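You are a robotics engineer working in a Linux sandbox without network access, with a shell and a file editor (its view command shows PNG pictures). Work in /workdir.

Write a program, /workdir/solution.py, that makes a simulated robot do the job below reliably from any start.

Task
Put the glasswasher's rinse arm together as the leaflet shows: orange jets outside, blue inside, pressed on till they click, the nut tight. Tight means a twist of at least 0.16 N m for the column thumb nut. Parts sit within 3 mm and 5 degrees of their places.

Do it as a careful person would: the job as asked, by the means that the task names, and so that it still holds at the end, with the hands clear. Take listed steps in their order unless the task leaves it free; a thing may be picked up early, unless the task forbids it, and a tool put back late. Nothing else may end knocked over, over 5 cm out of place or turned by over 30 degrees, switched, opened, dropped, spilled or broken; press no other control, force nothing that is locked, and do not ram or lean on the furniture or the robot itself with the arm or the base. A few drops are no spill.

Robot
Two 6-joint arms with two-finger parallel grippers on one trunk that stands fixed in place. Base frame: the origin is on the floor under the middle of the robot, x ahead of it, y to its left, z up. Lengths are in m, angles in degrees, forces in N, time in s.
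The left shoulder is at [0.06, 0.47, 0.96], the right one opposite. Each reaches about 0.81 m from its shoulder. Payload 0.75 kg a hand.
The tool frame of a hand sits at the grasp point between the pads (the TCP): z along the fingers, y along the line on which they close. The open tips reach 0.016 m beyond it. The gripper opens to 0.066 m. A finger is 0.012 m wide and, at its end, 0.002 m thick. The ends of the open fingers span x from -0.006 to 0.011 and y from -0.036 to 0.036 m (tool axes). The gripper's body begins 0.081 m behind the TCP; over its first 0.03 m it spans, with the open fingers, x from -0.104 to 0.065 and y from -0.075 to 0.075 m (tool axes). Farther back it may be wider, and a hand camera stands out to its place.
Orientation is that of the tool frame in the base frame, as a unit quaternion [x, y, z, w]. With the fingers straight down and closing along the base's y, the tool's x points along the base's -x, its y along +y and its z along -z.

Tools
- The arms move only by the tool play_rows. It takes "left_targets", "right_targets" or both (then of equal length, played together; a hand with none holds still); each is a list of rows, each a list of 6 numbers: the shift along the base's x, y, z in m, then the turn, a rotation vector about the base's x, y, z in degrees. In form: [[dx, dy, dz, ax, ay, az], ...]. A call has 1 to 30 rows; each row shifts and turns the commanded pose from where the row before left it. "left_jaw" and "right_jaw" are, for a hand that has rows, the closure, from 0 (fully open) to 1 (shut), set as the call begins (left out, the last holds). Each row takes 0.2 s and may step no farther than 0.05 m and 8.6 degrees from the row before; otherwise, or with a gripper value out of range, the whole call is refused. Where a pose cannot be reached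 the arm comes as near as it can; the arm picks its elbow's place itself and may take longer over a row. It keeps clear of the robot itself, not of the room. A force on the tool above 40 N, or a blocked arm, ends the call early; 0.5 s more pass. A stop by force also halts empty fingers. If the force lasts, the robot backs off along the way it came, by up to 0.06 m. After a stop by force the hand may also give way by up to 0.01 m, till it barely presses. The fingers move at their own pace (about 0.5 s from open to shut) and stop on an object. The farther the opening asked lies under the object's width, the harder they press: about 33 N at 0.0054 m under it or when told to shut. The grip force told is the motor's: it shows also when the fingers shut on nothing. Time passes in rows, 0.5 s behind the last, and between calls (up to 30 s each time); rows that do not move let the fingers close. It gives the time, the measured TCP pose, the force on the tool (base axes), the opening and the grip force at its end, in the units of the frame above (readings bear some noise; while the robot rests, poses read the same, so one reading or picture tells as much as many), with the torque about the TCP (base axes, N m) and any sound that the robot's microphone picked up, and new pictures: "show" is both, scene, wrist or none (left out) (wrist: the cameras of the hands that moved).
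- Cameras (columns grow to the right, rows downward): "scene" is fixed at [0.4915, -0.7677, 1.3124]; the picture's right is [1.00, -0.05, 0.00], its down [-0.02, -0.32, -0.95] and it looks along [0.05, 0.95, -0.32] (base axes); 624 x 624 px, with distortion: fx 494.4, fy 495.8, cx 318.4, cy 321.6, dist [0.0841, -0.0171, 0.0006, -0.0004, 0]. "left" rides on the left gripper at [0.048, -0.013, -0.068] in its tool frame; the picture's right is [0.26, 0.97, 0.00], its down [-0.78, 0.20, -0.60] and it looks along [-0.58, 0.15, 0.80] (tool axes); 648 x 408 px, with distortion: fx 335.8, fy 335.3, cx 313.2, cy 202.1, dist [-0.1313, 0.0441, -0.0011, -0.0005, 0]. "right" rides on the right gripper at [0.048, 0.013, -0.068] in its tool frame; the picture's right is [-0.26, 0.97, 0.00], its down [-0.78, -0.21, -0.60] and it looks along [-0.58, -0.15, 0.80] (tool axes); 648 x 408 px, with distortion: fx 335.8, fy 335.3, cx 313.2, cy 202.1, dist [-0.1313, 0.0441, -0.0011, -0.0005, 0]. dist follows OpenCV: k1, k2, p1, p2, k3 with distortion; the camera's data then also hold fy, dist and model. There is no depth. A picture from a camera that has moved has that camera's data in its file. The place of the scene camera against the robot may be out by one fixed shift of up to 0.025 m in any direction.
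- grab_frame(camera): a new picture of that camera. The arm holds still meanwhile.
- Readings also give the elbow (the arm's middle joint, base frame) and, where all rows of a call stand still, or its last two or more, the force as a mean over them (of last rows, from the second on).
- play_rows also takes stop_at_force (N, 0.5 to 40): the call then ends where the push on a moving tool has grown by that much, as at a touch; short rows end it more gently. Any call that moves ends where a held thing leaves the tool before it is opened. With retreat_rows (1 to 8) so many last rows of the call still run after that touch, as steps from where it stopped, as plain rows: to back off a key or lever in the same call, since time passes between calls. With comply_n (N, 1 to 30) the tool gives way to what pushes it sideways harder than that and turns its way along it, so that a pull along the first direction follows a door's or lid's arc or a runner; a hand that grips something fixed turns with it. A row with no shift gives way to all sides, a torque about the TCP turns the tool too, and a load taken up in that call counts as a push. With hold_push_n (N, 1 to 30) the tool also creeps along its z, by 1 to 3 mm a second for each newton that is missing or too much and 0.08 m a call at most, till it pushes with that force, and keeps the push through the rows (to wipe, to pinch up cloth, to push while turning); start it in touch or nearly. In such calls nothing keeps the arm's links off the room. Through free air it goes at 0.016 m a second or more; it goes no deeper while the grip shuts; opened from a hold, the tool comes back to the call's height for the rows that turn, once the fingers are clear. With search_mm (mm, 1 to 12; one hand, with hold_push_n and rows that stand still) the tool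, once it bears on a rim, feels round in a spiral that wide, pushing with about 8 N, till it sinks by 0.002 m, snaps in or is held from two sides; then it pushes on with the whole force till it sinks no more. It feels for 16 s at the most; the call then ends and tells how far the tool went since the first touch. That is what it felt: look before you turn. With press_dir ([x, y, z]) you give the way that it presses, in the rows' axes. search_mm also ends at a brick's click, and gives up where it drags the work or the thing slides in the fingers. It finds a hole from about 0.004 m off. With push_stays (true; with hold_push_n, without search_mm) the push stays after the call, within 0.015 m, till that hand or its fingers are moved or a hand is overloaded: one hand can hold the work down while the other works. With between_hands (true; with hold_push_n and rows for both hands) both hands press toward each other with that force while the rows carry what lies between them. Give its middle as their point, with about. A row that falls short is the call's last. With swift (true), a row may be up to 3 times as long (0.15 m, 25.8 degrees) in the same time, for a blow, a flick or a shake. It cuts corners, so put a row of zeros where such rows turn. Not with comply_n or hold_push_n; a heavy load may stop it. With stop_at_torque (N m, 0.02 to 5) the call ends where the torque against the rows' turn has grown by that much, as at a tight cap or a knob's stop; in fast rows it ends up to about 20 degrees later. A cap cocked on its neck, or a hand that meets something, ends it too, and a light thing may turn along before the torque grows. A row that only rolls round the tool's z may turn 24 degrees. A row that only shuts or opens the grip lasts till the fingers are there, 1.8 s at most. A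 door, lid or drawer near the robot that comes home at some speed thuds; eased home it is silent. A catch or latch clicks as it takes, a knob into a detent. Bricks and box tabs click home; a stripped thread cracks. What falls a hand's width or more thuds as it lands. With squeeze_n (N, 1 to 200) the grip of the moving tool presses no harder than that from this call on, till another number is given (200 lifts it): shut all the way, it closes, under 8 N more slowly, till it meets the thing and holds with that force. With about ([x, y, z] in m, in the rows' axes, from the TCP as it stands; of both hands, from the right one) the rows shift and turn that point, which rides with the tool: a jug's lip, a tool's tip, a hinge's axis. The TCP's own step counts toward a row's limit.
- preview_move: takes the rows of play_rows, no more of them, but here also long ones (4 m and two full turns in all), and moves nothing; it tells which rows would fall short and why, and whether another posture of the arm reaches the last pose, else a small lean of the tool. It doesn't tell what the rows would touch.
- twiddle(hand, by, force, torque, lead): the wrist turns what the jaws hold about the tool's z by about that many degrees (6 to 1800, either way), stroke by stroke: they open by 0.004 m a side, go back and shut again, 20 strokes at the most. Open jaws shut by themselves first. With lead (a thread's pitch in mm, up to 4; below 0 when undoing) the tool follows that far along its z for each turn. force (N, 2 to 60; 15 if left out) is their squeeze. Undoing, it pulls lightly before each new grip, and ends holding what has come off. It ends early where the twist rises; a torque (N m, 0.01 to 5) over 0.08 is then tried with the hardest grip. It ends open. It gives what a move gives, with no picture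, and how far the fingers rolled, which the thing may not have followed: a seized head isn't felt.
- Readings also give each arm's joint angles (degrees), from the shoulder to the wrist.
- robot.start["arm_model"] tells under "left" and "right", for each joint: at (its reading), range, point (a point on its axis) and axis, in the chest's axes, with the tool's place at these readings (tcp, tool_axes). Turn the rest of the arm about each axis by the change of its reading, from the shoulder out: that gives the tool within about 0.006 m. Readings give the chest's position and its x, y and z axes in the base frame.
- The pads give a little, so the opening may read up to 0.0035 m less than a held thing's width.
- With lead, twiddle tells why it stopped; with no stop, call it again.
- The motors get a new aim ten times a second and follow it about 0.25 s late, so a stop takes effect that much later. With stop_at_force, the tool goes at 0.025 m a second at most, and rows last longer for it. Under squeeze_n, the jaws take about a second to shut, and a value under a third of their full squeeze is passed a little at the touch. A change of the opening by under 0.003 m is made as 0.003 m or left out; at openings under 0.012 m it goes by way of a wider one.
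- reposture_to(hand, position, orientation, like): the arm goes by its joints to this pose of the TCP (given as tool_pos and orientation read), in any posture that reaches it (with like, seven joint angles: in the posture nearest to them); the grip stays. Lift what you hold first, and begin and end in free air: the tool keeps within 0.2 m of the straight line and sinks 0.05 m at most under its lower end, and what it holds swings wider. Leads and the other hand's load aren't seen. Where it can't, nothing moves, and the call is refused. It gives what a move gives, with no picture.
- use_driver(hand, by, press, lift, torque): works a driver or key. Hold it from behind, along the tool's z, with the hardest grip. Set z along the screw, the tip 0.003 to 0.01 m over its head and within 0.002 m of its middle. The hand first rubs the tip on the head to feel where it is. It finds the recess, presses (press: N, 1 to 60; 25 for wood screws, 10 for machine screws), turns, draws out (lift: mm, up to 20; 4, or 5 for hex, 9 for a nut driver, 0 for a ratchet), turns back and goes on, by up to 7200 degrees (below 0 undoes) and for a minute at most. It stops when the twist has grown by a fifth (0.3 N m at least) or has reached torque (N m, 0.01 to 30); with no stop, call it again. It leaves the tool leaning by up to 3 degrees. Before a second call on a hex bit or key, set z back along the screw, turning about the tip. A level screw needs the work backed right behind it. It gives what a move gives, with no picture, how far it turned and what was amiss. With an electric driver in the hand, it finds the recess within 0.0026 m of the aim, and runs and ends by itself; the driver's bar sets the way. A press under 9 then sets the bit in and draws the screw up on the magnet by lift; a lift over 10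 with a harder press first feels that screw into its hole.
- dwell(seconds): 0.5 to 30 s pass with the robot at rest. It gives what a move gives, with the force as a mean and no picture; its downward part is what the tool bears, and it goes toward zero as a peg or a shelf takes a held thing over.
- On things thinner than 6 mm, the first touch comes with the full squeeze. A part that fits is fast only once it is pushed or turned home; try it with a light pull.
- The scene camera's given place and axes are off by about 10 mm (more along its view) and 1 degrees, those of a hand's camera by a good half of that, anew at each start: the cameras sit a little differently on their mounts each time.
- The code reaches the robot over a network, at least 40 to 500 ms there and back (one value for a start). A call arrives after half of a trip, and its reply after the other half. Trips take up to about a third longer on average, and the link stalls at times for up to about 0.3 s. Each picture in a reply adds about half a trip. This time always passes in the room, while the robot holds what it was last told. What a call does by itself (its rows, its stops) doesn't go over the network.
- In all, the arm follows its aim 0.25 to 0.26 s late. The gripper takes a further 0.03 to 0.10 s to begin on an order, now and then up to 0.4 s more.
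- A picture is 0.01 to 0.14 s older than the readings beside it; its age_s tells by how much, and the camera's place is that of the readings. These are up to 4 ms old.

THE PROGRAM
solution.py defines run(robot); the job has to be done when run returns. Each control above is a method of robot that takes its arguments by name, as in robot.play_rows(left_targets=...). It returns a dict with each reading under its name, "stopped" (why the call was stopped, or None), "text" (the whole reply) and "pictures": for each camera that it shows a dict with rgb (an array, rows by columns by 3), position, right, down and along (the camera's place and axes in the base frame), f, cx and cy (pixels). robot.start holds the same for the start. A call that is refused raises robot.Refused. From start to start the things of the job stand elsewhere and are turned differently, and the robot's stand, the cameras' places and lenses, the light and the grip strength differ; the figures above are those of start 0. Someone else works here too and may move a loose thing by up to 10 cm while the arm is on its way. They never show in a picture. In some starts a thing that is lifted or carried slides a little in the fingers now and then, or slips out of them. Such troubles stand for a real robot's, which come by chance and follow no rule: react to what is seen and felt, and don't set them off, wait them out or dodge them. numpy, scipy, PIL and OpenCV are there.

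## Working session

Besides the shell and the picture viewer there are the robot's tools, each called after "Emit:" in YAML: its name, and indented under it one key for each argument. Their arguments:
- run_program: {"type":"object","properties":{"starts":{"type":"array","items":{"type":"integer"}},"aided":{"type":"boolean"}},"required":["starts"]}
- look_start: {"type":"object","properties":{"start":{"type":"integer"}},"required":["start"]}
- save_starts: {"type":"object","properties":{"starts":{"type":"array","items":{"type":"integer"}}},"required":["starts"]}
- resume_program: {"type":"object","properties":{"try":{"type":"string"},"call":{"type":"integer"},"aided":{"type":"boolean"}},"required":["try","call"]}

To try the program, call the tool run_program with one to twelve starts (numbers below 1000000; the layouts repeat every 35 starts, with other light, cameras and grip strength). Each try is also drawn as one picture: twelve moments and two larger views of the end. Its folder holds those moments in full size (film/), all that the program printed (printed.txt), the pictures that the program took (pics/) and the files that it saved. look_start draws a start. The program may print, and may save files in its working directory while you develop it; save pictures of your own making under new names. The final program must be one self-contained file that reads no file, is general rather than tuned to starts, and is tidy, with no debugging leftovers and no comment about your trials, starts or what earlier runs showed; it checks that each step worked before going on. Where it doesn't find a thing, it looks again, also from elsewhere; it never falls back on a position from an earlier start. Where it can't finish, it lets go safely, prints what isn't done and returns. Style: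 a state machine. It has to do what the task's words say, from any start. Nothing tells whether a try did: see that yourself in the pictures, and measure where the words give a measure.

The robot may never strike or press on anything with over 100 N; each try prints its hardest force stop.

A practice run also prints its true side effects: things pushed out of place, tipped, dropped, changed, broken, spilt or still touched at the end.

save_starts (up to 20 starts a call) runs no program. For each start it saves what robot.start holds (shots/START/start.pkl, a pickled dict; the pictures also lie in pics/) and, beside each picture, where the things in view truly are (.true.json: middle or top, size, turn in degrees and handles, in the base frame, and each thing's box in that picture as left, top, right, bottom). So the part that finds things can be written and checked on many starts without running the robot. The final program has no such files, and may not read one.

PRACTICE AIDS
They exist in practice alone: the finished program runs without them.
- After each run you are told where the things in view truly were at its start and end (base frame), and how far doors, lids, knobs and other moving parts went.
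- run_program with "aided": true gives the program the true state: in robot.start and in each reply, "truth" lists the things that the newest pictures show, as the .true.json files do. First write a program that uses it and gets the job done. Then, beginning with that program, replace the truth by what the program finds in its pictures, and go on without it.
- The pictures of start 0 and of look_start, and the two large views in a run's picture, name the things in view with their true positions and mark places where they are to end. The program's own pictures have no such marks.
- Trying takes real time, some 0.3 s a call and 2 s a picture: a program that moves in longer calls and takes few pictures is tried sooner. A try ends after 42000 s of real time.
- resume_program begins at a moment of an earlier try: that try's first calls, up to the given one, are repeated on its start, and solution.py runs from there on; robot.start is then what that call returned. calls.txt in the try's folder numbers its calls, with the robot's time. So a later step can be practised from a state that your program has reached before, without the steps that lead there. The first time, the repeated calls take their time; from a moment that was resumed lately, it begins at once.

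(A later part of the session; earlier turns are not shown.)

Emit:
run_program:
  starts: [724,725,726,727,728,729,730,731,732,733,734,735]
  aided: false

```text
start 724: the program ran to its end; ended at 655 s after 370 calls; force stops 0; side effects: none; picture: runs/030_start724/film.png
truly, at the start (base frame, m): rinse column middle [0.344, 0.237, 0.96], turned 103.0 degrees; bearing ring middle [0.448, 0.476, 0.918], turned -130.0 degrees; rinse arm middle [0.578, 0.278, 0.925], turned -89.0 degrees; thrust collar middle [0.473, 0.121, 0.917], turned 115.0 degrees; rinse jet middle [0.464, -0.008, 0.92], turned 152.0 degrees; rinse jet middle [0.478, 0.377, 0.92], turned 146.0 degrees; rinse jet middle [0.384, 0.107, 0.92], turned -134.0 degrees; rinse jet middle [0.508, 0.481, 0.92], turned -102.0 degrees; column thumb nut middle [0.456, -0.061, 0.91], turned -113.0 degrees; rinse parts board middle [0.47, 0.24, 0.909], turned -90.0 degrees; sample pouch middle [0.62, -0.58, 0.906]
truly, at the end (base frame, m): rinse column middle [0.404, 0.235, 0.96], turned 108.0 degrees; rinse arm middle [0.405, 0.235, 0.973], turned -161.0 degrees; thrust collar middle [0.404, 0.236, 0.991], turned 89.0 degrees; rinse jet middle [0.523, 0.276, 0.988], turned 156.0 degrees; rinse jet middle [0.343, 0.214, 0.988], turned -132.0 degrees; rinse jet middle [0.466, 0.257, 0.988], turned 48.0 degrees; rinse jet middle [0.287, 0.194, 0.988], turned -74.0 degrees; column thumb nut middle [0.404, 0.235, 1.004], turned 52.0 degrees; teal t-shirt middle [0.398, 0.684, 0.932], its own corners (two of the hem, then the upper outer ends) [[0.319, 0.679, 0.901], [0.391, 0.689, 0.901], [0.448, 0.586, 0.901], [0.343, 0.761, 0.901]], the middle of its top edge [0.482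, 0.662, 0.905], 20% lying open; bench brush middle [0.55, 0.62, 0.907], turned -82.0 degrees; rinse parts board middle [0.471, 0.24, 0.909], turned -90.0 degrees; sample pouch middle [0.62, -0.58, 0.906]; cup of grounds middle [0.67, 0.43, 0.933], turned -90.0 degrees
truly, parts that move: print key slides from 0 (shut) to 3 (open) mm: -0 at the start, -0 to -0 on the way, -0 at the end
The rinse arm is put together.

start 725: the program ran to its end; ended at 713 s after 426 calls; force stops 0; side effects: none; picture: runs/030_start725/film.png
truly, at the start (base frame, m): rinse column middle [0.429, 0.033, 0.96], turned -85.0 degrees; bearing ring middle [0.451, 0.33, 0.918], turned -175.0 degrees; rinse arm middle [0.593, 0.078, 0.925], turned -94.0 degrees; thrust collar middle [0.579, -0.182, 0.917], turned -106.0 degrees; rinse jet middle [0.474, -0.138, 0.92], turned 162.0 degrees; rinse jet middle [0.499, 0.185, 0.92], turned 172.0 degrees; rinse jet middle [0.368, -0.122, 0.92], turned 135.0 degrees; rinse jet middle [0.467, 0.287, 0.92], turned 114.0 degrees; column thumb nut middle [0.412, -0.172, 0.919], turned -50.0 degrees; teal t-shirt middle [0.398, 0.534, 0.932], its own corners (two of the hem, then the upper outer ends) [[0.319, 0.529, 0.901], [0.391, 0.539, 0.901], [0.448, 0.436, 0.901], [0.343, 0.611, 0.901]], the middle of its top edge [0.482, 0.512, 0.905], 20% lying open; folded teal t-shirt middle [0.386, 0.816, 0.952], turned -90.0 degrees; folded teal t-shirt middle [0.392, 0.81, 0.931], turned -89.0 degrees; folded teal t-shirt middle [0.395, 0.814, 0.91], turned -91.0 degrees; rinse parts board middle [0.48, 0.072, 0.909], turned -88.0 degrees; cupping bowl middle [0.58, 0.66, 0.931], turned -90.0 degrees; cupping bowl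 middle [0.58, 0.765, 0.931], turned -90.0 degrees
truly, at the end (base frame, m): rinse column middle [0.42, 0.104, 0.96], turned -86.0 degrees; rinse arm middle [0.42, 0.103, 0.973], turned 20.0 degrees; rinse jet middle [0.302, 0.061, 0.988], turned -113.0 degrees; rinse jet middle [0.359, 0.081, 0.988], turned -165.0 degrees; rinse jet middle [0.481, 0.125, 0.988], turned 53.0 degrees; rinse jet middle [0.538, 0.146, 0.988], turned 62.0 degrees; column thumb nut middle [0.42, 0.104, 1.004], turned 145.0 degrees; teal t-shirt middle [0.398, 0.534, 0.932], its own corners (two of the hem, then the upper outer ends) [[0.319, 0.529, 0.901], [0.391, 0.539, 0.901], [0.448, 0.436, 0.901], [0.343, 0.611, 0.901]], the middle of its top edge [0.482, 0.512, 0.905], 20% lying open; folded teal t-shirt middle [0.386, 0.816, 0.952], turned -90.0 degrees; folded teal t-shirt middle [0.392, 0.81, 0.931], turned -89.0 degrees; folded teal t-shirt middle [0.395, 0.814, 0.91], turned -91.0 degrees
truly, parts that move: grinder crank turns from 0 (shut) to 360 (open) degrees: -0 at the start, -0 to -0 on the way, -0 at the end; print key slides from 0 (shut) to 3 (open) mm: -0 at the start, -0 to -0 on the way, -0 at the end; label printer cover turns from 0 (shut) to 95 (open) degrees: -0 at the start, -0 to -0 on the way, -0 at the end
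Setback: the white ring is not where it was.
The rinse arm is put together.

start 726: the program ran to its end; ended at 731 s after 379 calls; force stops 0; side effects: none; picture: runs/030_start726/film.png
truly, at the start (base frame, m): rinse column middle [0.462, 0.186, 0.96], turned -120.0 degrees; bearing ring middle [0.565, 0.391, 0.918], turned -163.0 degrees; rinse arm middle [0.592, 0.187, 0.925], turned -90.0 degrees; thrust collar middle [0.602, 0.001, 0.917], turned 100.0 degrees; rinse jet middle [0.469, -0.139, 0.908], turned 77.0 degrees; rinse jet middle [0.474, 0.366, 0.92], turned 139.0 degrees; rinse jet middle [0.473, -0.079, 0.92], turned 162.0 degrees; column thumb nut middle [0.571, -0.118, 0.914], turned 178.0 degrees; rinse parts board middle [0.514, 0.186, 0.909], turned -90.0 degrees
truly, at the end (base frame, m): rinse column middle [0.462, 0.185, 0.96], turned -120.0 degrees; rinse arm middle [0.462, 0.185, 0.973], turned -120.0 degrees; thrust collar middle [0.462, 0.185, 0.991], turned 85.0 degrees; rinse jet middle [0.524, 0.293, 0.988], turned -179.0 degrees; rinse jet middle [0.43, 0.128, 0.988], turned -151.0 degrees; rinse jet middle [0.494, 0.241, 0.988], turned 46.0 degrees; rinse jet middle [0.4, 0.076, 0.988], turned 134.0 degrees; column thumb nut middle [0.462, 0.185, 1.004], turned 155.0 degrees; teal t-shirt middle [0.448, 0.634, 0.932], its own corners (two of the hem, then the upper outer ends) [[0.369, 0.63, 0.901], [0.441, 0.639, 0.901], [0.497, 0.536, 0.901], [0.393, 0.711, 0.901]], the middle of its top edge [0.532, 0.612, 0.905], 20% lying open; bench brush middle [0.6, 0.57, 0.907], turned -82.0 degrees; rinse parts board middle [0.514, 0.186, 0.909], turned -90.0 degrees
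truly, parts that move: print key slides from 0 (shut) to 3 (open) mm: -0 at the start, -0 to -0 on the way, -0 at the end; grinder crank turns from 0 (shut) to 360 (open) degrees: -0 at the start, -0 to -0 on the way, -0 at the end; label printer cover turns from 0 (shut) to 95 (open) degrees: -0 at the start, -0 to -0 on the way, -0 at the end
The rinse arm is put together.

start 727: the program ran to its end; ended at 952 s after 536 calls; force stops 0; side effects: none; picture: runs/030_start727/film.png
truly, at the start (base frame, m): rinse column middle [0.354, 0.142, 0.96], turned -136.0 degrees; bearing ring middle [0.429, 0.396, 0.918], turned 85.0 degrees; rinse arm middle [0.587, 0.266, 0.925], turned 96.0 degrees; thrust collar middle [0.62, 0.069, 0.905], turned -15.0 degrees; rinse jet middle [0.502, -0.166, 0.908], turned -52.0 degrees; rinse jet middle [0.424, 0.325, 0.92], turned 96.0 degrees; rinse jet middle [0.497, -0.001, 0.92], turned -34.0 degrees; rinse jet middle [0.518, 0.295, 0.92], turned -28.0 degrees; column thumb nut middle [0.363, -0.174, 0.907], turned -51.0 degrees; rinse parts board middle [0.47, 0.14, 0.909], turned -90.0 degrees; cup of grounds middle [0.67, 0.33, 0.933], turned -90.0 degrees
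truly, at the end (base frame, m): rinse column middle [0.407, 0.143, 0.96], turned -135.0 degrees; rinse arm middle [0.407, 0.143, 0.973], turned -155.0 degrees; rinse jet middle [0.294, 0.09, 0.988], turned -99.0 degrees; rinse jet middle [0.348, 0.115, 0.988], turned -156.0 degrees; rinse jet middle [0.466, 0.17, 0.988], turned 162.0 degrees; rinse jet middle [0.52, 0.196, 0.988], turned 84.0 degrees; column thumb nut middle [0.407, 0.143, 1.004], turned 134.0 degrees; teal t-shirt middle [0.398, 0.584, 0.932], its own corners (two of the hem, then the upper outer ends) [[0.319, 0.579, 0.901], [0.391, 0.589, 0.901], [0.448, 0.486, 0.901], [0.343, 0.661, 0.901]], the middle of its top edge [0.482, 0.562, 0.905], 20% lying open; bench brush middle [0.55, 0.52, 0.907], turned -82.0 degrees; cupping bowl middle [0.58, 0.71, 0.931], turned -90.0 degrees
truly, parts that move: grinder crank turns from 0 (shut) to 360 (open) degrees: -0 at the start, -0 to -0 on the way, -0 at the end; print key slides from 0 (shut) to 3 (open) mm: -0 at the start, -0 to -0 on the way, -0 at the end; label printer cover turns from 0 (shut) to 95 (open) degrees: -0 at the start, -0 to -0 on the way, -0 at the end
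Setback: the orange jet is not where it was.
Setback: the orange jet would not go over its spigot.
Setback: the orange jet would not go over its spigot.
The rinse arm is put together.

start 728: the program ran to its end; ended at 871 s after 436 calls; force stops 0; side effects: none; picture: runs/030_start728/film.png
truly, at the start (base frame, m): rinse column middle [0.387, 0.142, 0.96], turned 103.0 degrees; rinse arm middle [0.589, 0.123, 0.925], turned -89.0 degrees; thrust collar middle [0.501, 0.162, 0.917], turned -42.0 degrees; rinse jet middle [0.447, -0.01, 0.92], turned -76.0 degrees; rinse jet middle [0.455, 0.284, 0.92], turned 62.0 degrees; rinse jet middle [0.357, -0.012, 0.92], turned 10.0 degrees; rinse jet middle [0.519, 0.265, 0.92], turned 1.0 degrees; column thumb nut middle [0.361, -0.097, 0.919], turned 52.0 degrees; rinse parts board middle [0.47, 0.14, 0.909], turned -90.0 degrees
truly, at the end (base frame, m): rinse column middle [0.408, 0.139, 0.96], turned 102.0 degrees; rinse arm middle [0.408, 0.139, 0.973], turned -26.0 degrees; rinse jet middle [0.52, 0.085, 0.988], turned -130.0 degrees; rinse jet middle [0.349, 0.168, 0.988], turned -165.0 degrees; rinse jet middle [0.466, 0.111, 0.988], turned -114.0 degrees; rinse jet middle [0.295, 0.194, 0.988], turned -97.0 degrees; column thumb nut middle [0.408, 0.139, 1.004], turned 101.0 degrees; teal t-shirt middle [0.398, 0.584, 0.932], its own corners (two of the hem, then the upper outer ends) [[0.319, 0.579, 0.901], [0.391, 0.589, 0.901], [0.448, 0.486, 0.901], [0.343, 0.661, 0.901]], the middle of its top edge [0.482, 0.562, 0.905], 20% lying open; bench brush middle [0.55, 0.52, 0.907], turned -82.0 degrees
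truly, parts that move: grinder crank turns from 0 (shut) to 360 (open) degrees: -0 at the start, -0 to -0 on the way, -0 at the end; print key slides from 0 (shut) to 3 (open) mm: -0 at the start, -0 to -0 on the way, -0 at the end
The rinse arm is put together.

start 729: the program ran to its end; ended at 785 s after 441 calls; force stops 0; side effects: none; picture: runs/030_start729/film.png
truly, at the start (base frame, m): rinse column middle [0.361, 0.247, 0.96], turned 125.0 degrees; bearing ring middle [0.555, 0.366, 0.918], turned 179.0 degrees; rinse arm middle [0.588, 0.143, 0.925], turned 80.0 degrees; rinse jet middle [0.393, 0.003, 0.92], turned 167.0 degrees; rinse jet middle [0.534, -0.041, 0.92], turned -167.0 degrees; rinse jet middle [0.501, 0.373, 0.92], turned 126.0 degrees; column thumb nut middle [0.364, -0.036, 0.919], turned -2.0 degrees; teal t-shirt middle [0.398, 0.684, 0.932], its own corners (two of the hem, then the upper outer ends) [[0.319, 0.679, 0.901], [0.391, 0.689, 0.901], [0.448, 0.586, 0.901], [0.343, 0.761, 0.901]], the middle of its top edge [0.482, 0.662, 0.905], 20% lying open; folded teal t-shirt middle [0.386, 0.966, 0.952], turned -90.0 degrees; folded teal t-shirt middle [0.392, 0.96, 0.931], turned -89.0 degrees; folded teal t-shirt middle [0.395, 0.964, 0.91], turned -91.0 degrees; bench brush middle [0.55, 0.62, 0.907], turned -82.0 degrees; sample pouch middle [0.62, -0.58, 0.906]; cupping bowl middle [0.58, 0.81, 0.931], turned -90.0 degrees
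truly, at the end (base frame, m): rinse column middle [0.402, 0.245, 0.96], turned 124.0 degrees; rinse arm middle [0.402, 0.246, 0.973], turned 63.0 degrees; rinse jet middle [0.458, 0.357, 0.988], turned 77.0 degrees; rinse jet middle [0.431, 0.304, 0.988], turned -160.0 degrees; rinse jet middle [0.373, 0.188, 0.988], turned -128.0 degrees; rinse jet middle [0.346, 0.134, 0.988], turned -150.0 degrees; column thumb nut middle [0.402, 0.245, 1.004], turned 52.0 degrees; teal t-shirt middle [0.398, 0.684, 0.932], its own corners (two of the hem, then the upper outer ends) [[0.319, 0.679, 0.901], [0.391, 0.689, 0.901], [0.448, 0.586, 0.901], [0.343, 0.761, 0.901]], the middle of its top edge [0.482, 0.662, 0.905], 20% lying open; bench brush middle [0.55, 0.62, 0.907], turned -82.0 degrees; rinse parts board middle [0.472, 0.24, 0.909], turned -90.0 degrees; sample pouch middle [0.62, -0.58, 0.906]; cup of grounds middle [0.67, 0.43, 0.933], turned -90.0 degrees
truly, parts that move: print key slides from 0 (shut) to 3 (open) mm: -0 at the start, -0 to -0 on the way, -0 at the end; grinder crank turns from 0 (shut) to 360 (open) degrees: -0 at the start, -0 to -0 on the way, -0 at the end; label printer cover turns from 0 (shut) to 95 (open) degrees: -0 at the start, -0 to -0 on the way, -0 at the end
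The rinse arm is put together.

start 730: the program ran to its end; ended at 668 s after 413 calls; force stops 0; side effects: none; picture: runs/030_start730/film.png
truly, at the start (base frame, m): rinse column middle [0.415, 0.117, 0.96], turned -64.0 degrees; bearing ring middle [0.4, 0.265, 0.918], turned -90.0 degrees; rinse arm middle [0.548, 0.14, 0.925], turned -90.0 degrees; thrust collar middle [0.606, 0.022, 0.912], turned -103.0 degrees; rinse jet middle [0.52, -0.097, 0.92], turned 141.0 degrees; rinse jet middle [0.392, -0.148, 0.92], turned -123.0 degrees; rinse jet middle [0.366, 0.358, 0.92], turned -69.0 degrees; column thumb nut middle [0.453, -0.178, 0.907], turned -21.0 degrees; teal t-shirt middle [0.398, 0.584, 0.932], its own corners (two of the hem, then the upper outer ends) [[0.319, 0.579, 0.901], [0.391, 0.589, 0.901], [0.448, 0.486, 0.901], [0.343, 0.661, 0.901]], the middle of its top edge [0.482, 0.562, 0.905], 20% lying open; folded teal t-shirt middle [0.386, 0.866, 0.952], turned -90.0 degrees; folded teal t-shirt middle [0.392, 0.86, 0.931], turned -89.0 degrees; folded teal t-shirt middle [0.395, 0.864, 0.91], turned -91.0 degrees; rinse parts board middle [0.47, 0.14, 0.909], turned -90.0 degrees; cupping bowl middle [0.58, 0.71, 0.931], turned -90.0 degrees; bench brush middle [0.55, 0.52, 0.907], turned -82.0 degrees; cupping bowl middle [0.58, 0.815, 0.931], turned -90.0 degrees
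truly, at the end (base frame, m): rinse column middle [0.412, 0.116, 0.96], turned -68.0 degrees; rinse arm middle [0.411, 0.116, 0.973], turned -162.0 degrees; rinse jet middle [0.293, 0.076, 0.988], turned -153.0 degrees; rinse jet middle [0.473, 0.136, 0.988], turned 66.0 degrees; rinse jet middle [0.35, 0.095, 0.988], turned -98.0 degrees; rinse jet middle [0.53, 0.155, 0.988], turned 85.0 degrees; column thumb nut middle [0.412, 0.116, 1.004], turned 103.0 degrees; teal t-shirt middle [0.398, 0.584, 0.932], its own corners (two of the hem, then the upper outer ends) [[0.319, 0.579, 0.901], [0.391, 0.589, 0.901], [0.448, 0.486, 0.901], [0.343, 0.661, 0.901]], the middle of its top edge [0.482, 0.562, 0.905], 20% lying open; bench brush middle [0.55, 0.52, 0.907], turned -82.0 degrees; cupping bowl middle [0.58, 0.71, 0.931], turned -90.0 degrees; rinse parts board middle [0.47, 0.14, 0.909], turned -90.0 degrees
truly, parts that move: grinder crank turns from 0 (shut) to 360 (open) degrees: -0 at the start, -0 to -0 on the way, -0 at the end; print key slides from 0 (shut) to 3 (open) mm: -0 at the start, -0 to -0 on the way, -0 at the end
The rinse arm is put together.

start 731: the program ran to its end; ended at 876 s after 455 calls; force stops 0; side effects: none; picture: runs/030_start731/film.png
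truly, at the start (base frame, m): rinse column middle [0.38, 0.15, 0.96], turned 180.0 degrees; bearing ring middle [0.337, 0.352, 0.915], turned 52.0 degrees; rinse arm middle [0.548, 0.14, 0.925], turned -90.0 degrees; thrust collar middle [0.608, 0.082, 0.911], turned -61.0 degrees; rinse jet middle [0.449, -0.195, 0.908], turned 64.0 degrees; rinse jet middle [0.505, -0.169, 0.908], turned -36.0 degrees; column thumb nut middle [0.518, -0.109, 0.919], turned -122.0 degrees; teal t-shirt middle [0.398, 0.584, 0.932], its own corners (two of the hem, then the upper outer ends) [[0.319, 0.579, 0.901], [0.391, 0.589, 0.901], [0.448, 0.486, 0.901], [0.343, 0.661, 0.901]], the middle of its top edge [0.482, 0.562, 0.905], 20% lying open; folded teal t-shirt middle [0.386, 0.866, 0.952], turned -90.0 degrees; folded teal t-shirt middle [0.392, 0.86, 0.931], turned -89.0 degrees; folded teal t-shirt middle [0.395, 0.864, 0.91], turned -91.0 degrees; cupping bowl middle [0.58, 0.71, 0.931], turned -90.0 degrees; bench brush middle [0.55, 0.52, 0.907], turned -82.0 degrees; cupping bowl middle [0.58, 0.815, 0.931], turned -90.0 degrees; rinse parts board middle [0.47, 0.14, 0.909], turned -90.0 degrees
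truly, at the end (base frame, m): rinse column middle [0.404, 0.148, 0.96], turned 178.0 degrees; rinse arm middle [0.404, 0.149, 0.973], turned -90.0 degrees; rinse jet middle [0.404, 0.084, 0.988], turned -165.0 degrees; rinse jet middle [0.404, 0.214, 0.988], turned 60.0 degrees; column thumb nut middle [0.404, 0.148, 1.004], turned 92.0 degrees; teal t-shirt middle [0.398, 0.584, 0.932], its own corners (two of the hem, then the upper outer ends) [[0.319, 0.579, 0.901], [0.391, 0.589, 0.901], [0.448, 0.486, 0.901], [0.343, 0.661, 0.901]], the middle of its top edge [0.482, 0.562, 0.905], 20% lying open; bench brush middle [0.55, 0.52, 0.907], turned -82.0 degrees; cupping bowl middle [0.58, 0.71, 0.931], turned -90.0 degrees
truly, parts that move: grinder crank turns from 0 (shut) to 360 (open) degrees: -0 at the start, -0 to -0 on the way, -0 at the end; print key slides from 0 (shut) to 3 (open) mm: -0 at the start, -0 to -0 on the way, -0 at the end
The rinse arm is put together.

start 732: the program ran to its end; ended at 799 s after 402 calls; force stops 0; side effects: none; picture: runs/030_start732/film.png
truly, at the start (base frame, m): rinse column middle [0.325, 0.13, 0.958], turned -152.0 degrees; bearing ring middle [0.334, 0.336, 0.914], turned -102.0 degrees; rinse arm middle [0.532, 0.241, 0.925], turned -93.0 degrees; thrust collar middle [0.458, 0.144, 0.917], turned 124.0 degrees; rinse jet middle [0.357, -0.141, 0.92], turned 138.0 degrees; rinse jet middle [0.468, 0.262, 0.92], turned 165.0 degrees; rinse jet middle [0.434, -0.137, 0.92], turned 91.0 degrees; rinse jet middle [0.449, 0.384, 0.92], turned 156.0 degrees; column thumb nut middle [0.41, -0.046, 0.919], turned 99.0 degrees; rinse parts board middle [0.47, 0.14, 0.909],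 turned -90.0 degrees
truly, at the end (base frame, m): rinse column middle [0.399, 0.086, 0.96], turned -149.0 degrees; bearing ring middle [0.399, 0.087, 0.954], turned -48.0 degrees; rinse arm middle [0.399, 0.087, 0.973], turned -57.0 degrees; thrust collar middle [0.399, 0.086, 0.991], turned 111.0 degrees; rinse jet middle [0.466, -0.018, 0.988], turned 165.0 degrees; rinse jet middle [0.364, 0.142, 0.988], turned 152.0 degrees; rinse jet middle [0.434, 0.032, 0.988], turned -106.0 degrees; rinse jet middle [0.331, 0.192, 0.988], turned -133.0 degrees; column thumb nut middle [0.399, 0.086, 1.004], turned 32.0 degrees; teal t-shirt middle [0.398, 0.584, 0.932], its own corners (two of the hem, then the upper outer ends) [[0.319, 0.579, 0.901], [0.391, 0.589, 0.901], [0.448, 0.486, 0.901], [0.343, 0.661, 0.901]], the middle of its top edge [0.482, 0.562, 0.905], 20% lying open; bench brush middle [0.55, 0.52, 0.907], turned -82.0 degrees; cupping bowl middle [0.58, 0.71, 0.931], turned -90.0 degrees
truly, parts that move: grinder crank turns from 0 (shut) to 360 (open) degrees: -0 at the start, -0 to -0 on the way, -0 at the end; print key slides from 0 (shut) to 3 (open) mm: -0 at the start, -0 to -0 on the way, -0 at the end; label printer cover turns from 0 (shut) to 95 (open) degrees: -0 at the start, -0 to -0 on the way, -0 at the end
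Setback: the blue jet is not where it was.
The rinse arm is put together.

start 733: the program ran to its end; ended at 562 s after 326 calls; force stops 0; side effects: none; picture: runs/030_start733/film.png
truly, at the start (base frame, m): rinse column middle [0.43, 0.14, 0.96], turned -90.0 degrees; bearing ring middle [0.543, 0.372, 0.918], turned 24.0 degrees; rinse arm middle [0.548, 0.14, 0.925], turned -90.0 degrees; thrust collar middle [0.332, -0.068, 0.911], turned 129.0 degrees; rinse jet middle [0.352, -0.004, 0.92], turned 158.0 degrees; rinse jet middle [0.462, 0.256, 0.92], turned 161.0 degrees; rinse jet middle [0.426, -0.054, 0.92], turned -128.0 degrees; column thumb nut middle [0.531, -0.08, 0.919], turned 172.0 degrees; rinse parts board middle [0.47, 0.14, 0.909], turned -90.0 degrees; cup of grounds middle [0.67, 0.33, 0.933], turned -90.0 degrees; roasted bean jar middle [0.71, 0.2, 0.95], turned -90.0 degrees
truly, at the end (base frame, m): rinse column middle [0.429, 0.141, 0.96], turned -91.0 degrees; rinse arm middle [0.429, 0.14, 0.973], turned -151.0 degrees; rinse jet middle [0.319, 0.08, 0.988], turned -148.0 degrees; rinse jet middle [0.486, 0.172, 0.988], turned 43.0 degrees; rinse jet middle [0.372, 0.109, 0.988], turned -122.0 degrees; rinse jet middle [0.538, 0.201, 0.988], turned 55.0 degrees; column thumb nut middle [0.429, 0.141, 1.004], turned -158.0 degrees; teal t-shirt middle [0.398, 0.584, 0.932], its own corners (two of the hem, then the upper outer ends) [[0.319, 0.58, 0.901], [0.391, 0.589, 0.901], [0.447, 0.486, 0.901], [0.343, 0.661, 0.901]], the middle of its top edge [0.482, 0.562, 0.905], 20% lying open; bench brush middle [0.55, 0.52, 0.907], turned -82.0 degrees
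truly, parts that move: grinder crank turns from 0 (shut) to 360 (open) degrees: -0 at the start, -0 to -0 on the way, -0 at the end; print key slides from 0 (shut) to 3 (open) mm: -0 at the start, -0 to -0 on the way, -0 at the end
The rinse arm is put together.

start 734: the program ran to its end; ended at 777 s after 403 calls; force stops 0; side effects: none; picture: runs/030_start734/film.png
truly, at the start (base frame, m): rinse column middle [0.48, 0.09, 0.96], turned -90.0 degrees; bearing ring middle [0.421, -0.025, 0.918], turned 179.0 degrees; rinse arm middle [0.614, -0.158, 0.925], turned 89.0 degrees; thrust collar middle [0.387, -0.179, 0.913], turned 23.0 degrees; rinse jet middle [0.492, -0.189, 0.92], turned -115.0 degrees; rinse jet middle [0.456, 0.235, 0.92], turned 137.0 degrees; rinse jet middle [0.525, -0.217, 0.908], turned -151.0 degrees; rinse jet middle [0.572, 0.202, 0.92], turned -163.0 degrees; column thumb nut middle [0.486, -0.111, 0.919], turned -161.0 degrees; rinse parts board middle [0.52, 0.09, 0.909], turned -90.0 degrees
truly, at the end (base frame, m): rinse column middle [0.45, 0.126, 0.96], turned -92.0 degrees; rinse arm middle [0.45, 0.125, 0.973], turned 121.0 degrees; thrust collar middle [0.45, 0.126, 0.991], turned -60.0 degrees; rinse jet middle [0.514, 0.018, 0.988], turned -169.0 degrees; rinse jet middle [0.417, 0.181, 0.988], turned 138.0 degrees; rinse jet middle [0.484, 0.07, 0.988], turned -89.0 degrees; rinse jet middle [0.386, 0.233, 0.988], turned 45.0 degrees; column thumb nut middle [0.45, 0.126, 1.004], turned 94.0 degrees; teal t-shirt middle [0.448, 0.534, 0.932], its own corners (two of the hem, then the upper outer ends) [[0.369, 0.529, 0.901], [0.441, 0.539, 0.901], [0.498, 0.436, 0.901], [0.393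, 0.611, 0.901]], the middle of its top edge [0.532, 0.512, 0.905], 20% lying open; bench brush middle [0.6, 0.47, 0.907], turned -82.0 degrees; folded teal t-shirt middle [0.436, 0.816, 0.952], turned -90.0 degrees; folded teal t-shirt middle [0.442, 0.81, 0.931], turned -89.0 degrees; cupping bowl middle [0.63, 0.66, 0.931], turned -90.0 degrees; folded teal t-shirt middle [0.445, 0.814, 0.91], turned -91.0 degrees
truly, parts that move: print key slides from 0 (shut) to 3 (open) mm: -0 at the start, -0 to -0 on the way, -0 at the end
The rinse arm is put together.

start 735: the program ran to its end; ended at 732 s after 399 calls; force stops 0; side effects: none; picture: runs/030_start735/film.png
truly, at the start (base frame, m): rinse column middle [0.453, 0.128, 0.96], turned -112.0 degrees; bearing ring middle [0.511, 0.366, 0.918], turned 12.0 degrees; rinse arm middle [0.611, 0.361, 0.927], turned -87.0 degrees; thrust collar middle [0.386, -0.012, 0.913], turned -166.0 degrees; rinse jet middle [0.516, -0.19, 0.908], turned 16.0 degrees; rinse jet middle [0.461, 0.279, 0.92], turned 124.0 degrees; rinse jet middle [0.455, -0.12, 0.92], turned -22.0 degrees; rinse jet middle [0.404, 0.337, 0.92], turned 66.0 degrees; column thumb nut middle [0.471, -0.076, 0.919], turned 46.0 degrees; rinse parts board middle [0.52, 0.14, 0.909], turned -90.0 degrees
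truly, at the end (base frame, m): rinse column middle [0.453, 0.128, 0.96], turned -113.0 degrees; rinse arm middle [0.453, 0.127, 0.973], turned -85.0 degrees; rinse jet middle [0.442, 0.252, 0.988], turned -136.0 degrees; rinse jet middle [0.459, 0.062, 0.988], turned 136.0 degrees; rinse jet middle [0.447, 0.192, 0.988], turned 66.0 degrees; rinse jet middle [0.464, 0.003, 0.988], turned 154.0 degrees; column thumb nut middle [0.453, 0.128, 1.004], turned -136.0 degrees; teal t-shirt middle [0.448, 0.584, 0.932], its own corners (two of the hem, then the upper outer ends) [[0.369, 0.579, 0.901], [0.441, 0.589, 0.901], [0.498, 0.486, 0.901], [0.393, 0.661, 0.901]], the middle of its top edge [0.532, 0.562, 0.905], 20% lying open; bench brush middle [0.6, 0.52, 0.907], turned -82.0 degrees
truly, parts that move: print key slides from 0 (shut) to 3 (open) mm: -0 at the start, -0 to -0 on the way, -0 at the end; grinder crank turns from 0 (shut) to 360 (open) degrees: -0 at the start, -0 to -0 on the way, -0 at the end
The rinse arm is put together.
```

```bash
cd /workdir && cmp solution.py dev/lib.py && echo "solution is the final build"; ls runs/030_start731 runs/030_start731/film; ls runs/030_start731/pics | tail -6; tail -5 runs/030_start731/calls.txt | cut -c1-300
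```

```text
solution is the final build
runs/030_start731:
calls.txt
film
film.png
pics
printed.txt
solution.py

runs/030_start731/film:
00_0s.png
01_26s.png
02_89s.png
03_111s.png
04_144s.png
05_207s.png
06_267s.png
07_377s.png
08_465s.png
09_582s.png
10_800s.png
11_876s.png
501_left.json
501_left.png
502_left.json
502_left.png
503_left.json
503_left.png
451 860.6 s play_rows
452 863.6 s play_rows
453 866.6 s play_rows
454 869.2 s play_rows
455 875.6 s play_rows
```

View /workdir/runs/030_start731/film.png

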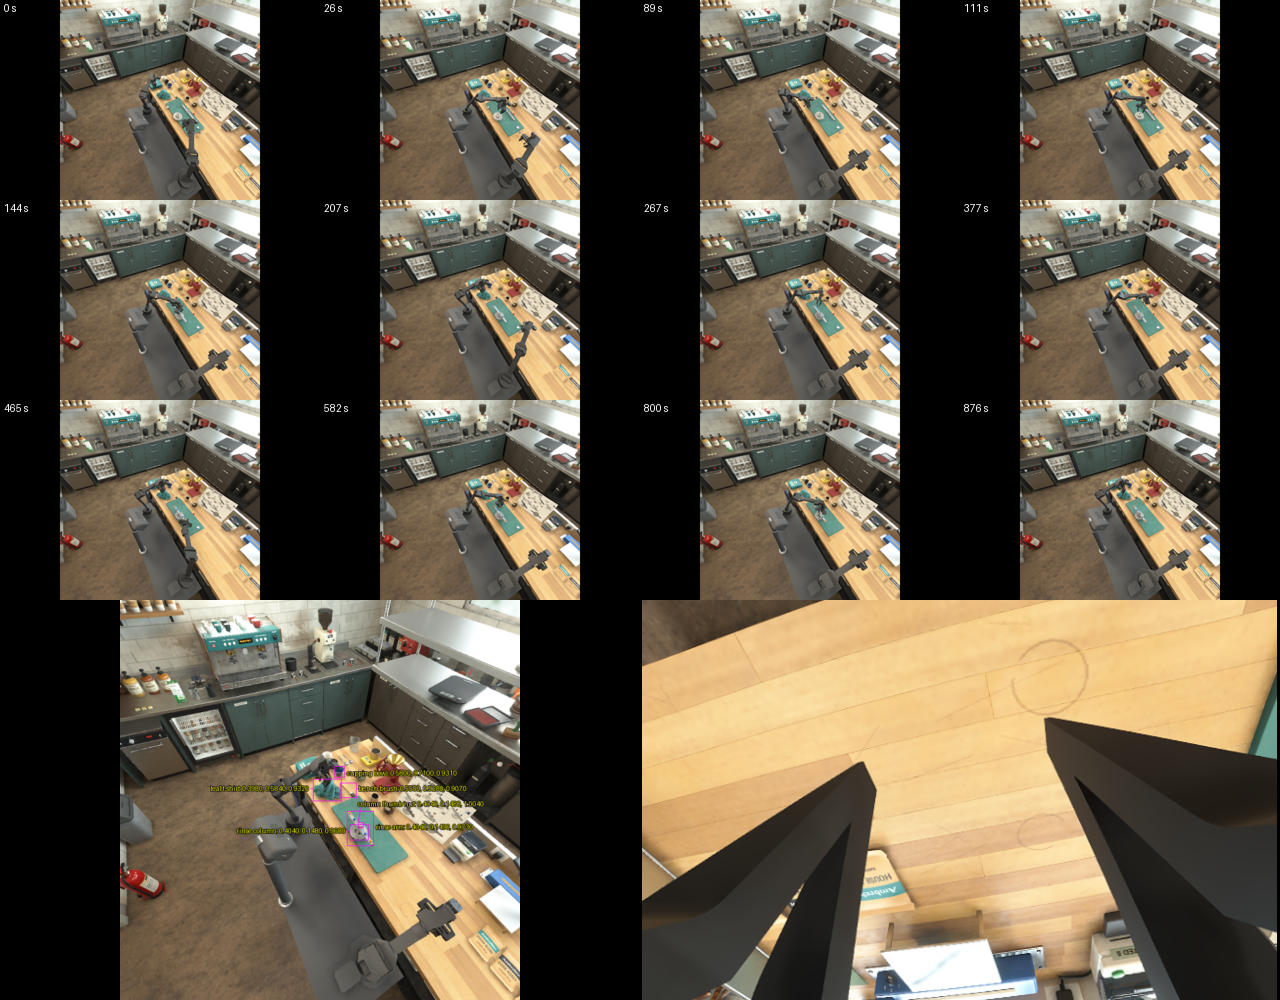

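```bash
cd /workdir && cat > dev/ends.py <<'EOF'
"""ends.py RUN [first count back]: last hand-camera picture of each try -> dev/ends.png"""
import sys,glob,os,cv2,numpy as np
run=sys.argv[1]; a=int(sys.argv[2]) if len(sys.argv)>2 else 0; n=int(sys.argv[3]) if len(sys.argv)>3 else 6; back=int(sys.argv[4]) if len(sys.argv)>4 else 1
ims=[]
for d in sorted(glob.glob(f'/workdir/runs/{run}_*'))[a:a+n]:
    ps=sorted([p for p in glob.glob(d+'/pics/*.png') if 'scene' not in p],key=lambda p:int(os.path.basename(p).split('_')[0]))
    im=cv2.imread(ps[-back]); t=os.path.basename(d)+' '+os.path.basename(ps[-back])
    cv2.putText(im,t,(4,18),0,0.6,(0,0,0),4); cv2.putText(im,t,(4,18),0,0.6,(255,255,255),1); ims.append(im)
while len(ims)%2: ims.append(np.zeros_like(ims[0]))
cv2.imwrite(sys.argv[5] if len(sys.argv)>5 else '/workdir/dev/ends.png',np.vstack([np.hstack(ims[i:i+2]) for i in range(0,len(ims),2)]))
EOF
python dev/ends.py 030 0 6 1 dev/ends_a.png; python dev/ends.py 030 6 6 1 dev/ends_b.png; ls dev/ends_*
```

```text
dev/ends_a.png
dev/ends_b.png
```

View /workdir/dev/ends_a.png

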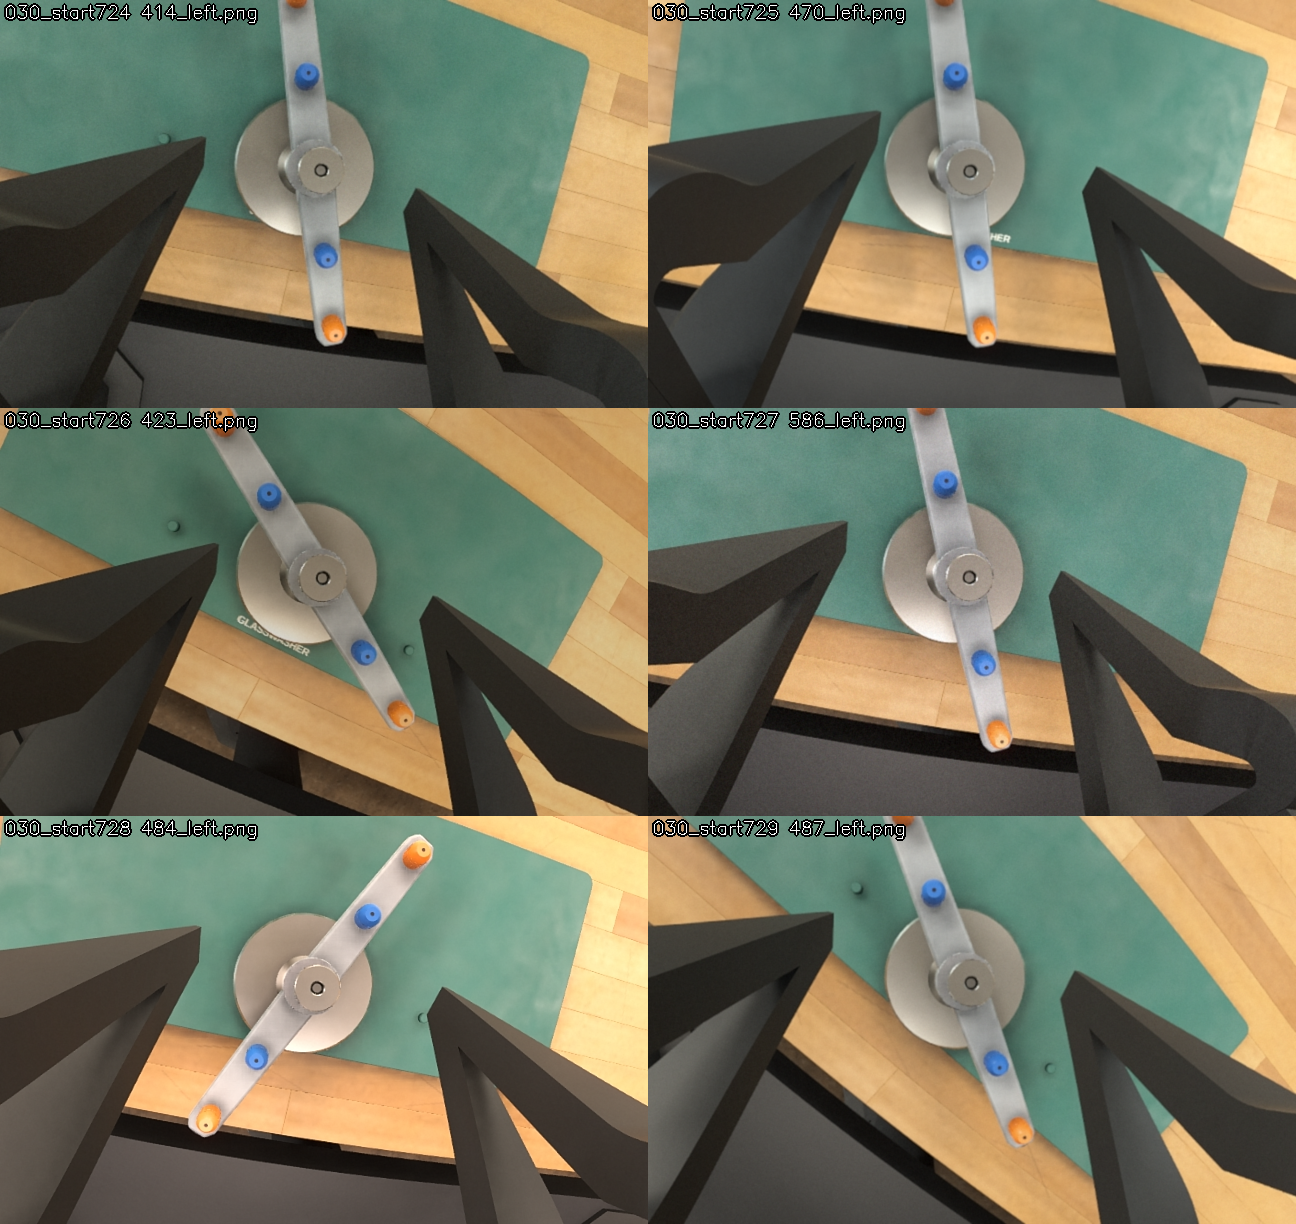

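View /workdir/dev/ends_b.png

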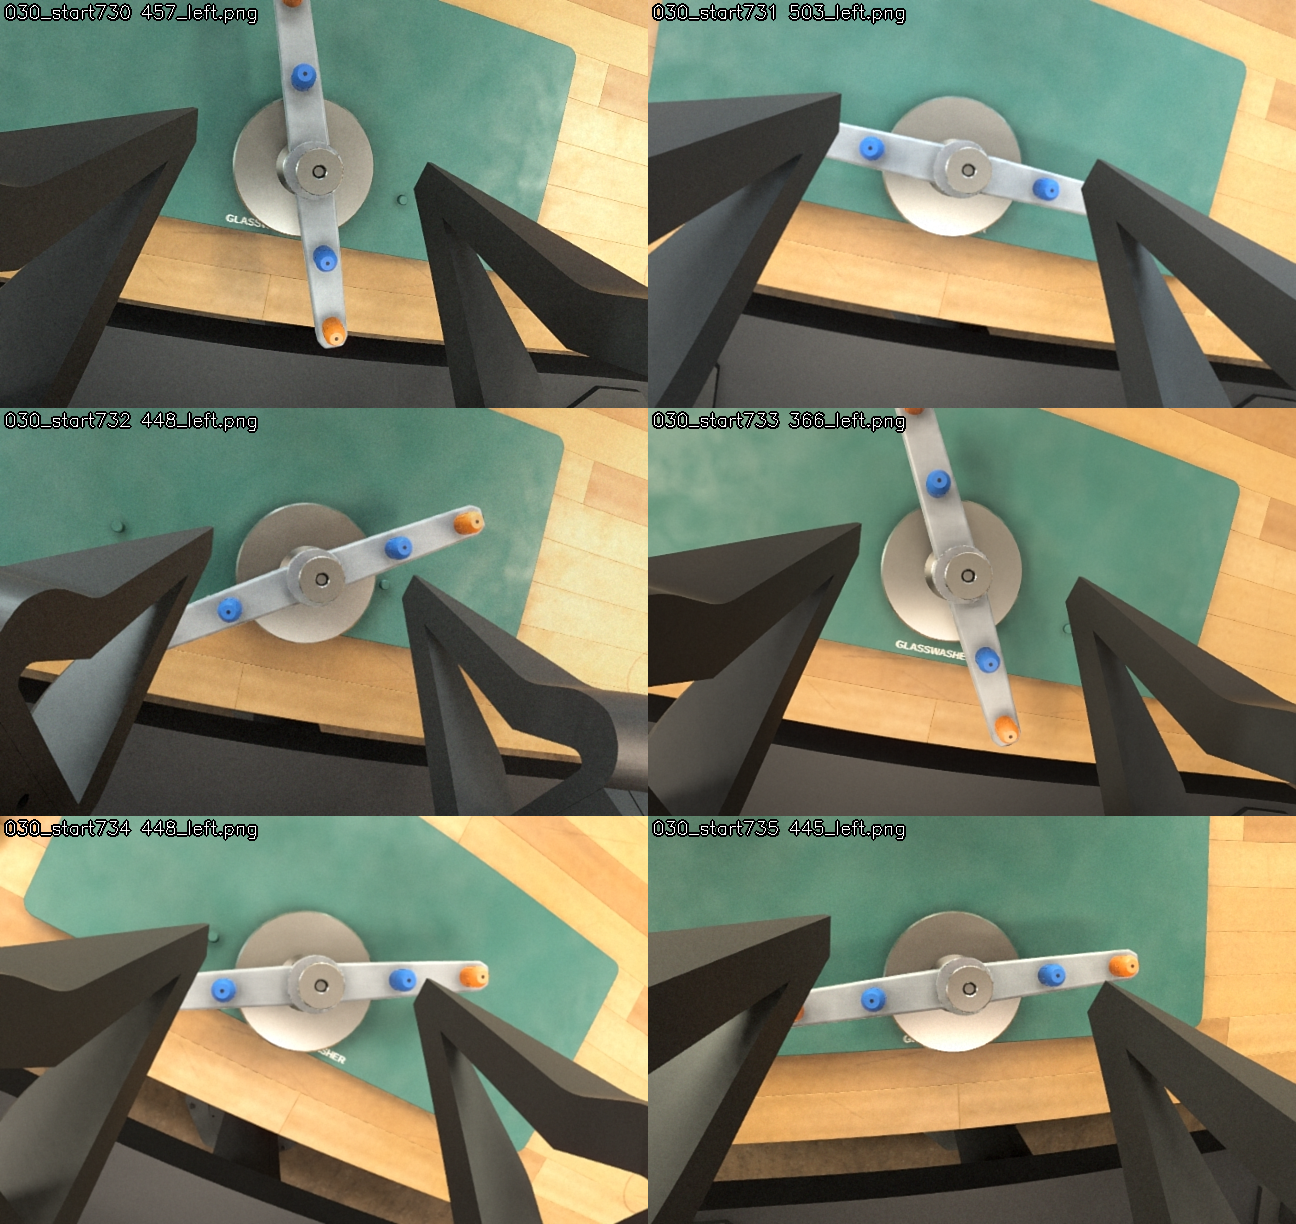

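```bash
cd /workdir && python - <<'EOF'
import glob,os,cv2,numpy as np
d='runs/030_start731'
ps=sorted([p for p in glob.glob(d+'/pics/*.png') if 'scene' not in p],key=lambda p:int(os.path.basename(p).split('_')[0]))
ims=[]
for p in ps[-6:]:
    im=cv2.imread(p); t='731 '+os.path.basename(p)
    cv2.putText(im,t,(4,18),0,0.6,(0,0,0),4); cv2.putText(im,t,(4,18),0,0.6,(255,255,255),1); ims.append(im)
cv2.imwrite('dev/ends_a.png',np.vstack([np.hstack(ims[i:i+2]) for i in range(0,6,2)]))
print([os.path.basename(p)[:-4] for p in sorted(glob.glob('runs/030_start727/pics/*.png'))])
EOF
cat dev/mont.py; cat runs/030_start727/printed.txt; head -3 runs/030_start727/calls.txt
```

```text
['000_left', '000_right', '000_scene', '003_left', '003_right', '004_left', '004_right', '006_left', '006_right', '007_left', '007_right', '009_left', '009_right', '010_left', '010_right', '012_left', '012_right', '013_left', '013_right', '017_left', '018_left', '032_left', '033_left', '035_left', '036_left', '043_left', '044_left', '064_left', '065_left', '066_left', '076_left', '077_left', '090_left', '091_left', '093_left', '102_left', '103_left', '120_left', '121_left', '123_left', '132_left', '133_left', '139_left', '140_left', '141_left', '153_left', '154_left', '165_left', '168_right', '169_right', '174_right', '176_right', '186_right', '187_right', '200_right', '207_right', '218_right', '226_right', '235_right', '248_right', '253_right', '254_right', '255_right', '266_right', '267_right', '280_right', '287_right', '300_right', '309_right', '320_right', '335_right', '350_right', '352_left', '353_left', '362_left', '363_left', '368_left', '369_left', '370_left', '380_left', '381_left', '395_left', '397_right', '404_left', '423_left', '424_left', '425_left', '426_left', '434_left', '435_left',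 '443_left', '445_right', '446_right', '452_right', '453_right', '458_right', '460_left', '461_left', '473_left', '475_left', '488_left', '498_left', '507_left', '516_left', '540_left', '563_left', '585_left', '586_left']
import cv2,sys,numpy as np,os,glob
def mont(files,out,cols=3,scale=1.0):
    ims=[]
    for f in files:
        im=cv2.imread(f) if isinstance(f,str) else f
        if im.shape[:2]!=(408,648) and isinstance(f,str):
            k=408/im.shape[0]; t=cv2.resize(im,None,fx=k,fy=k,interpolation=cv2.INTER_AREA); im=np.zeros((408,648,3),np.uint8); im[:t.shape[0],:min(648,t.shape[1])]=t[:408,:648]
        if scale!=1: im=cv2.resize(im,None,fx=scale,fy=scale,interpolation=cv2.INTER_AREA if scale<1 else cv2.INTER_CUBIC)
        if isinstance(f,str): cv2.putText(im,os.path.basename(f)[:-4],(5,18),0,0.6,(0,255,255),2)
        ims.append(im)
    while len(ims)%cols: ims.append(np.zeros_like(ims[0]))
    cv2.imwrite(out,np.vstack([np.hstack(ims[i:i+cols]) for i in range(0,len(ims),cols)]))
if __name__=='__main__':
    d=sys.argv[1]; cols=int(sys.argv[2]); sc=float(sys.argv[3]); fs=[]
    for a in sys.argv[4:]:
        fs+=sorted(glob.glob(f'{d}/pics/{int(a):03d}_[lr]*.png')) if a.isdigit() else sorted(glob.glob(f'{d}/{a}'))
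    mont(fs,'/workdir/dev/m.png',cols,sc)
Setback: the orange jet is not where it was.
Setback: the orange jet would not go over its spigot.
Setback: the orange jet would not go over its spigot.
The rinse arm is put together.
1 0.9 s reposture_to
2 1.8 s reposture_to
3 4.6 s play_rows
```

View /workdir/dev/ends_a.png

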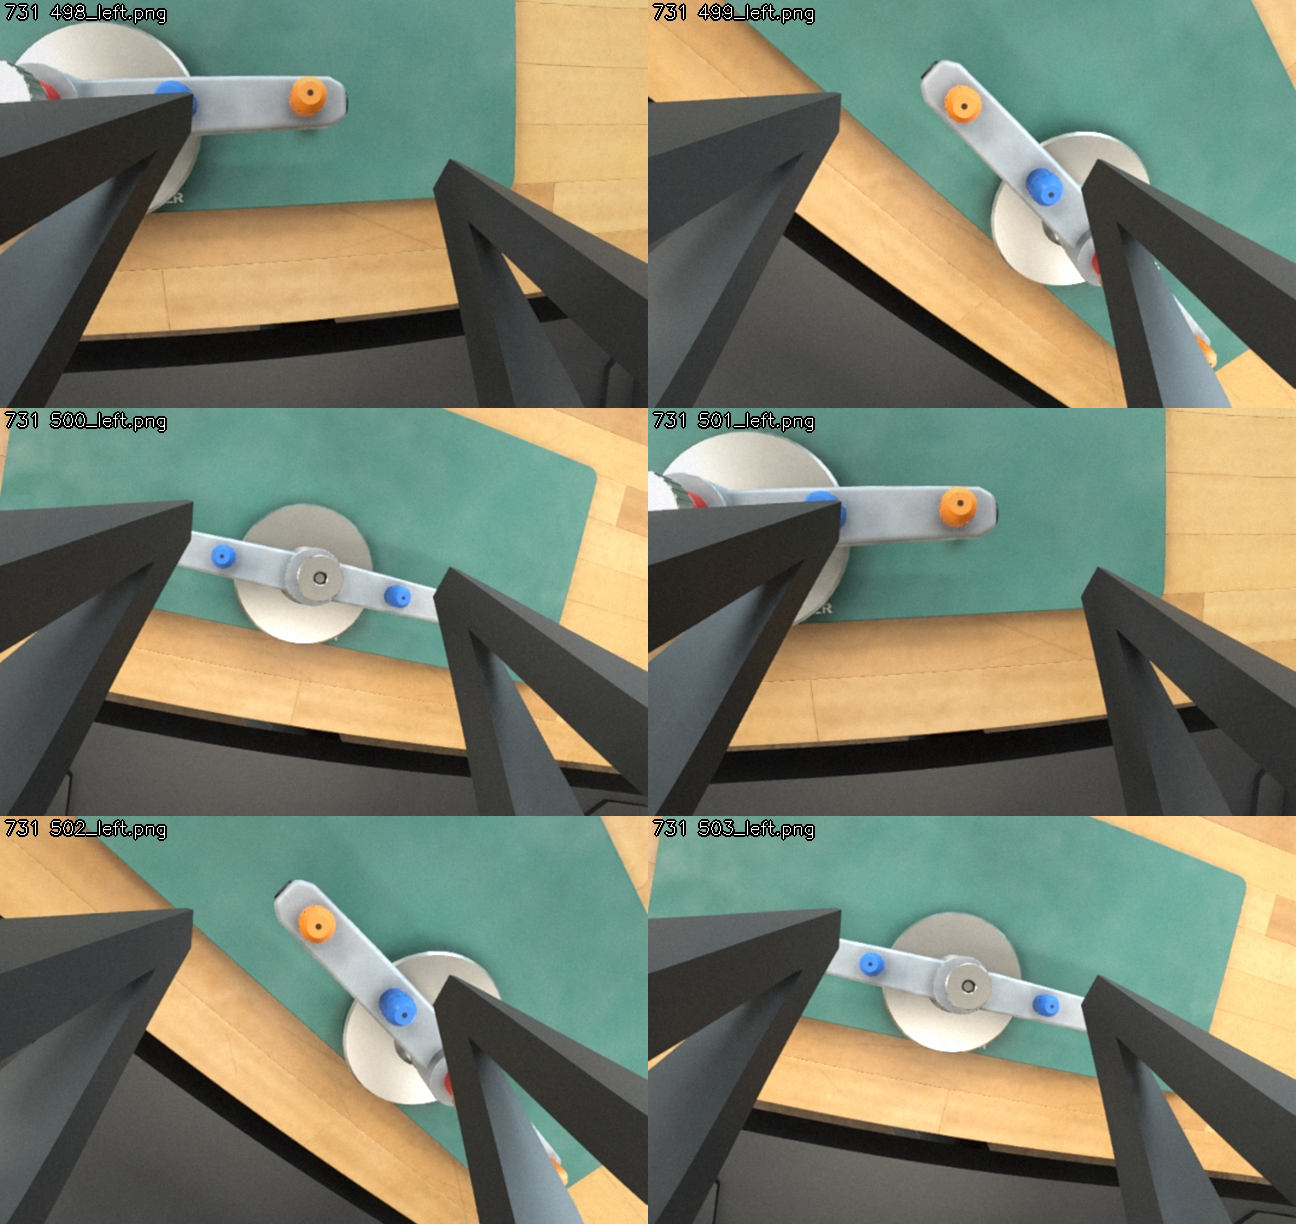

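```bash
cd /workdir && python dev/mont.py runs/030_start727 3 0.7 186 187 200 207 218 226 235 248 255 267 280 287 300 309 320 335 350 352
```

```text
(no output)
```

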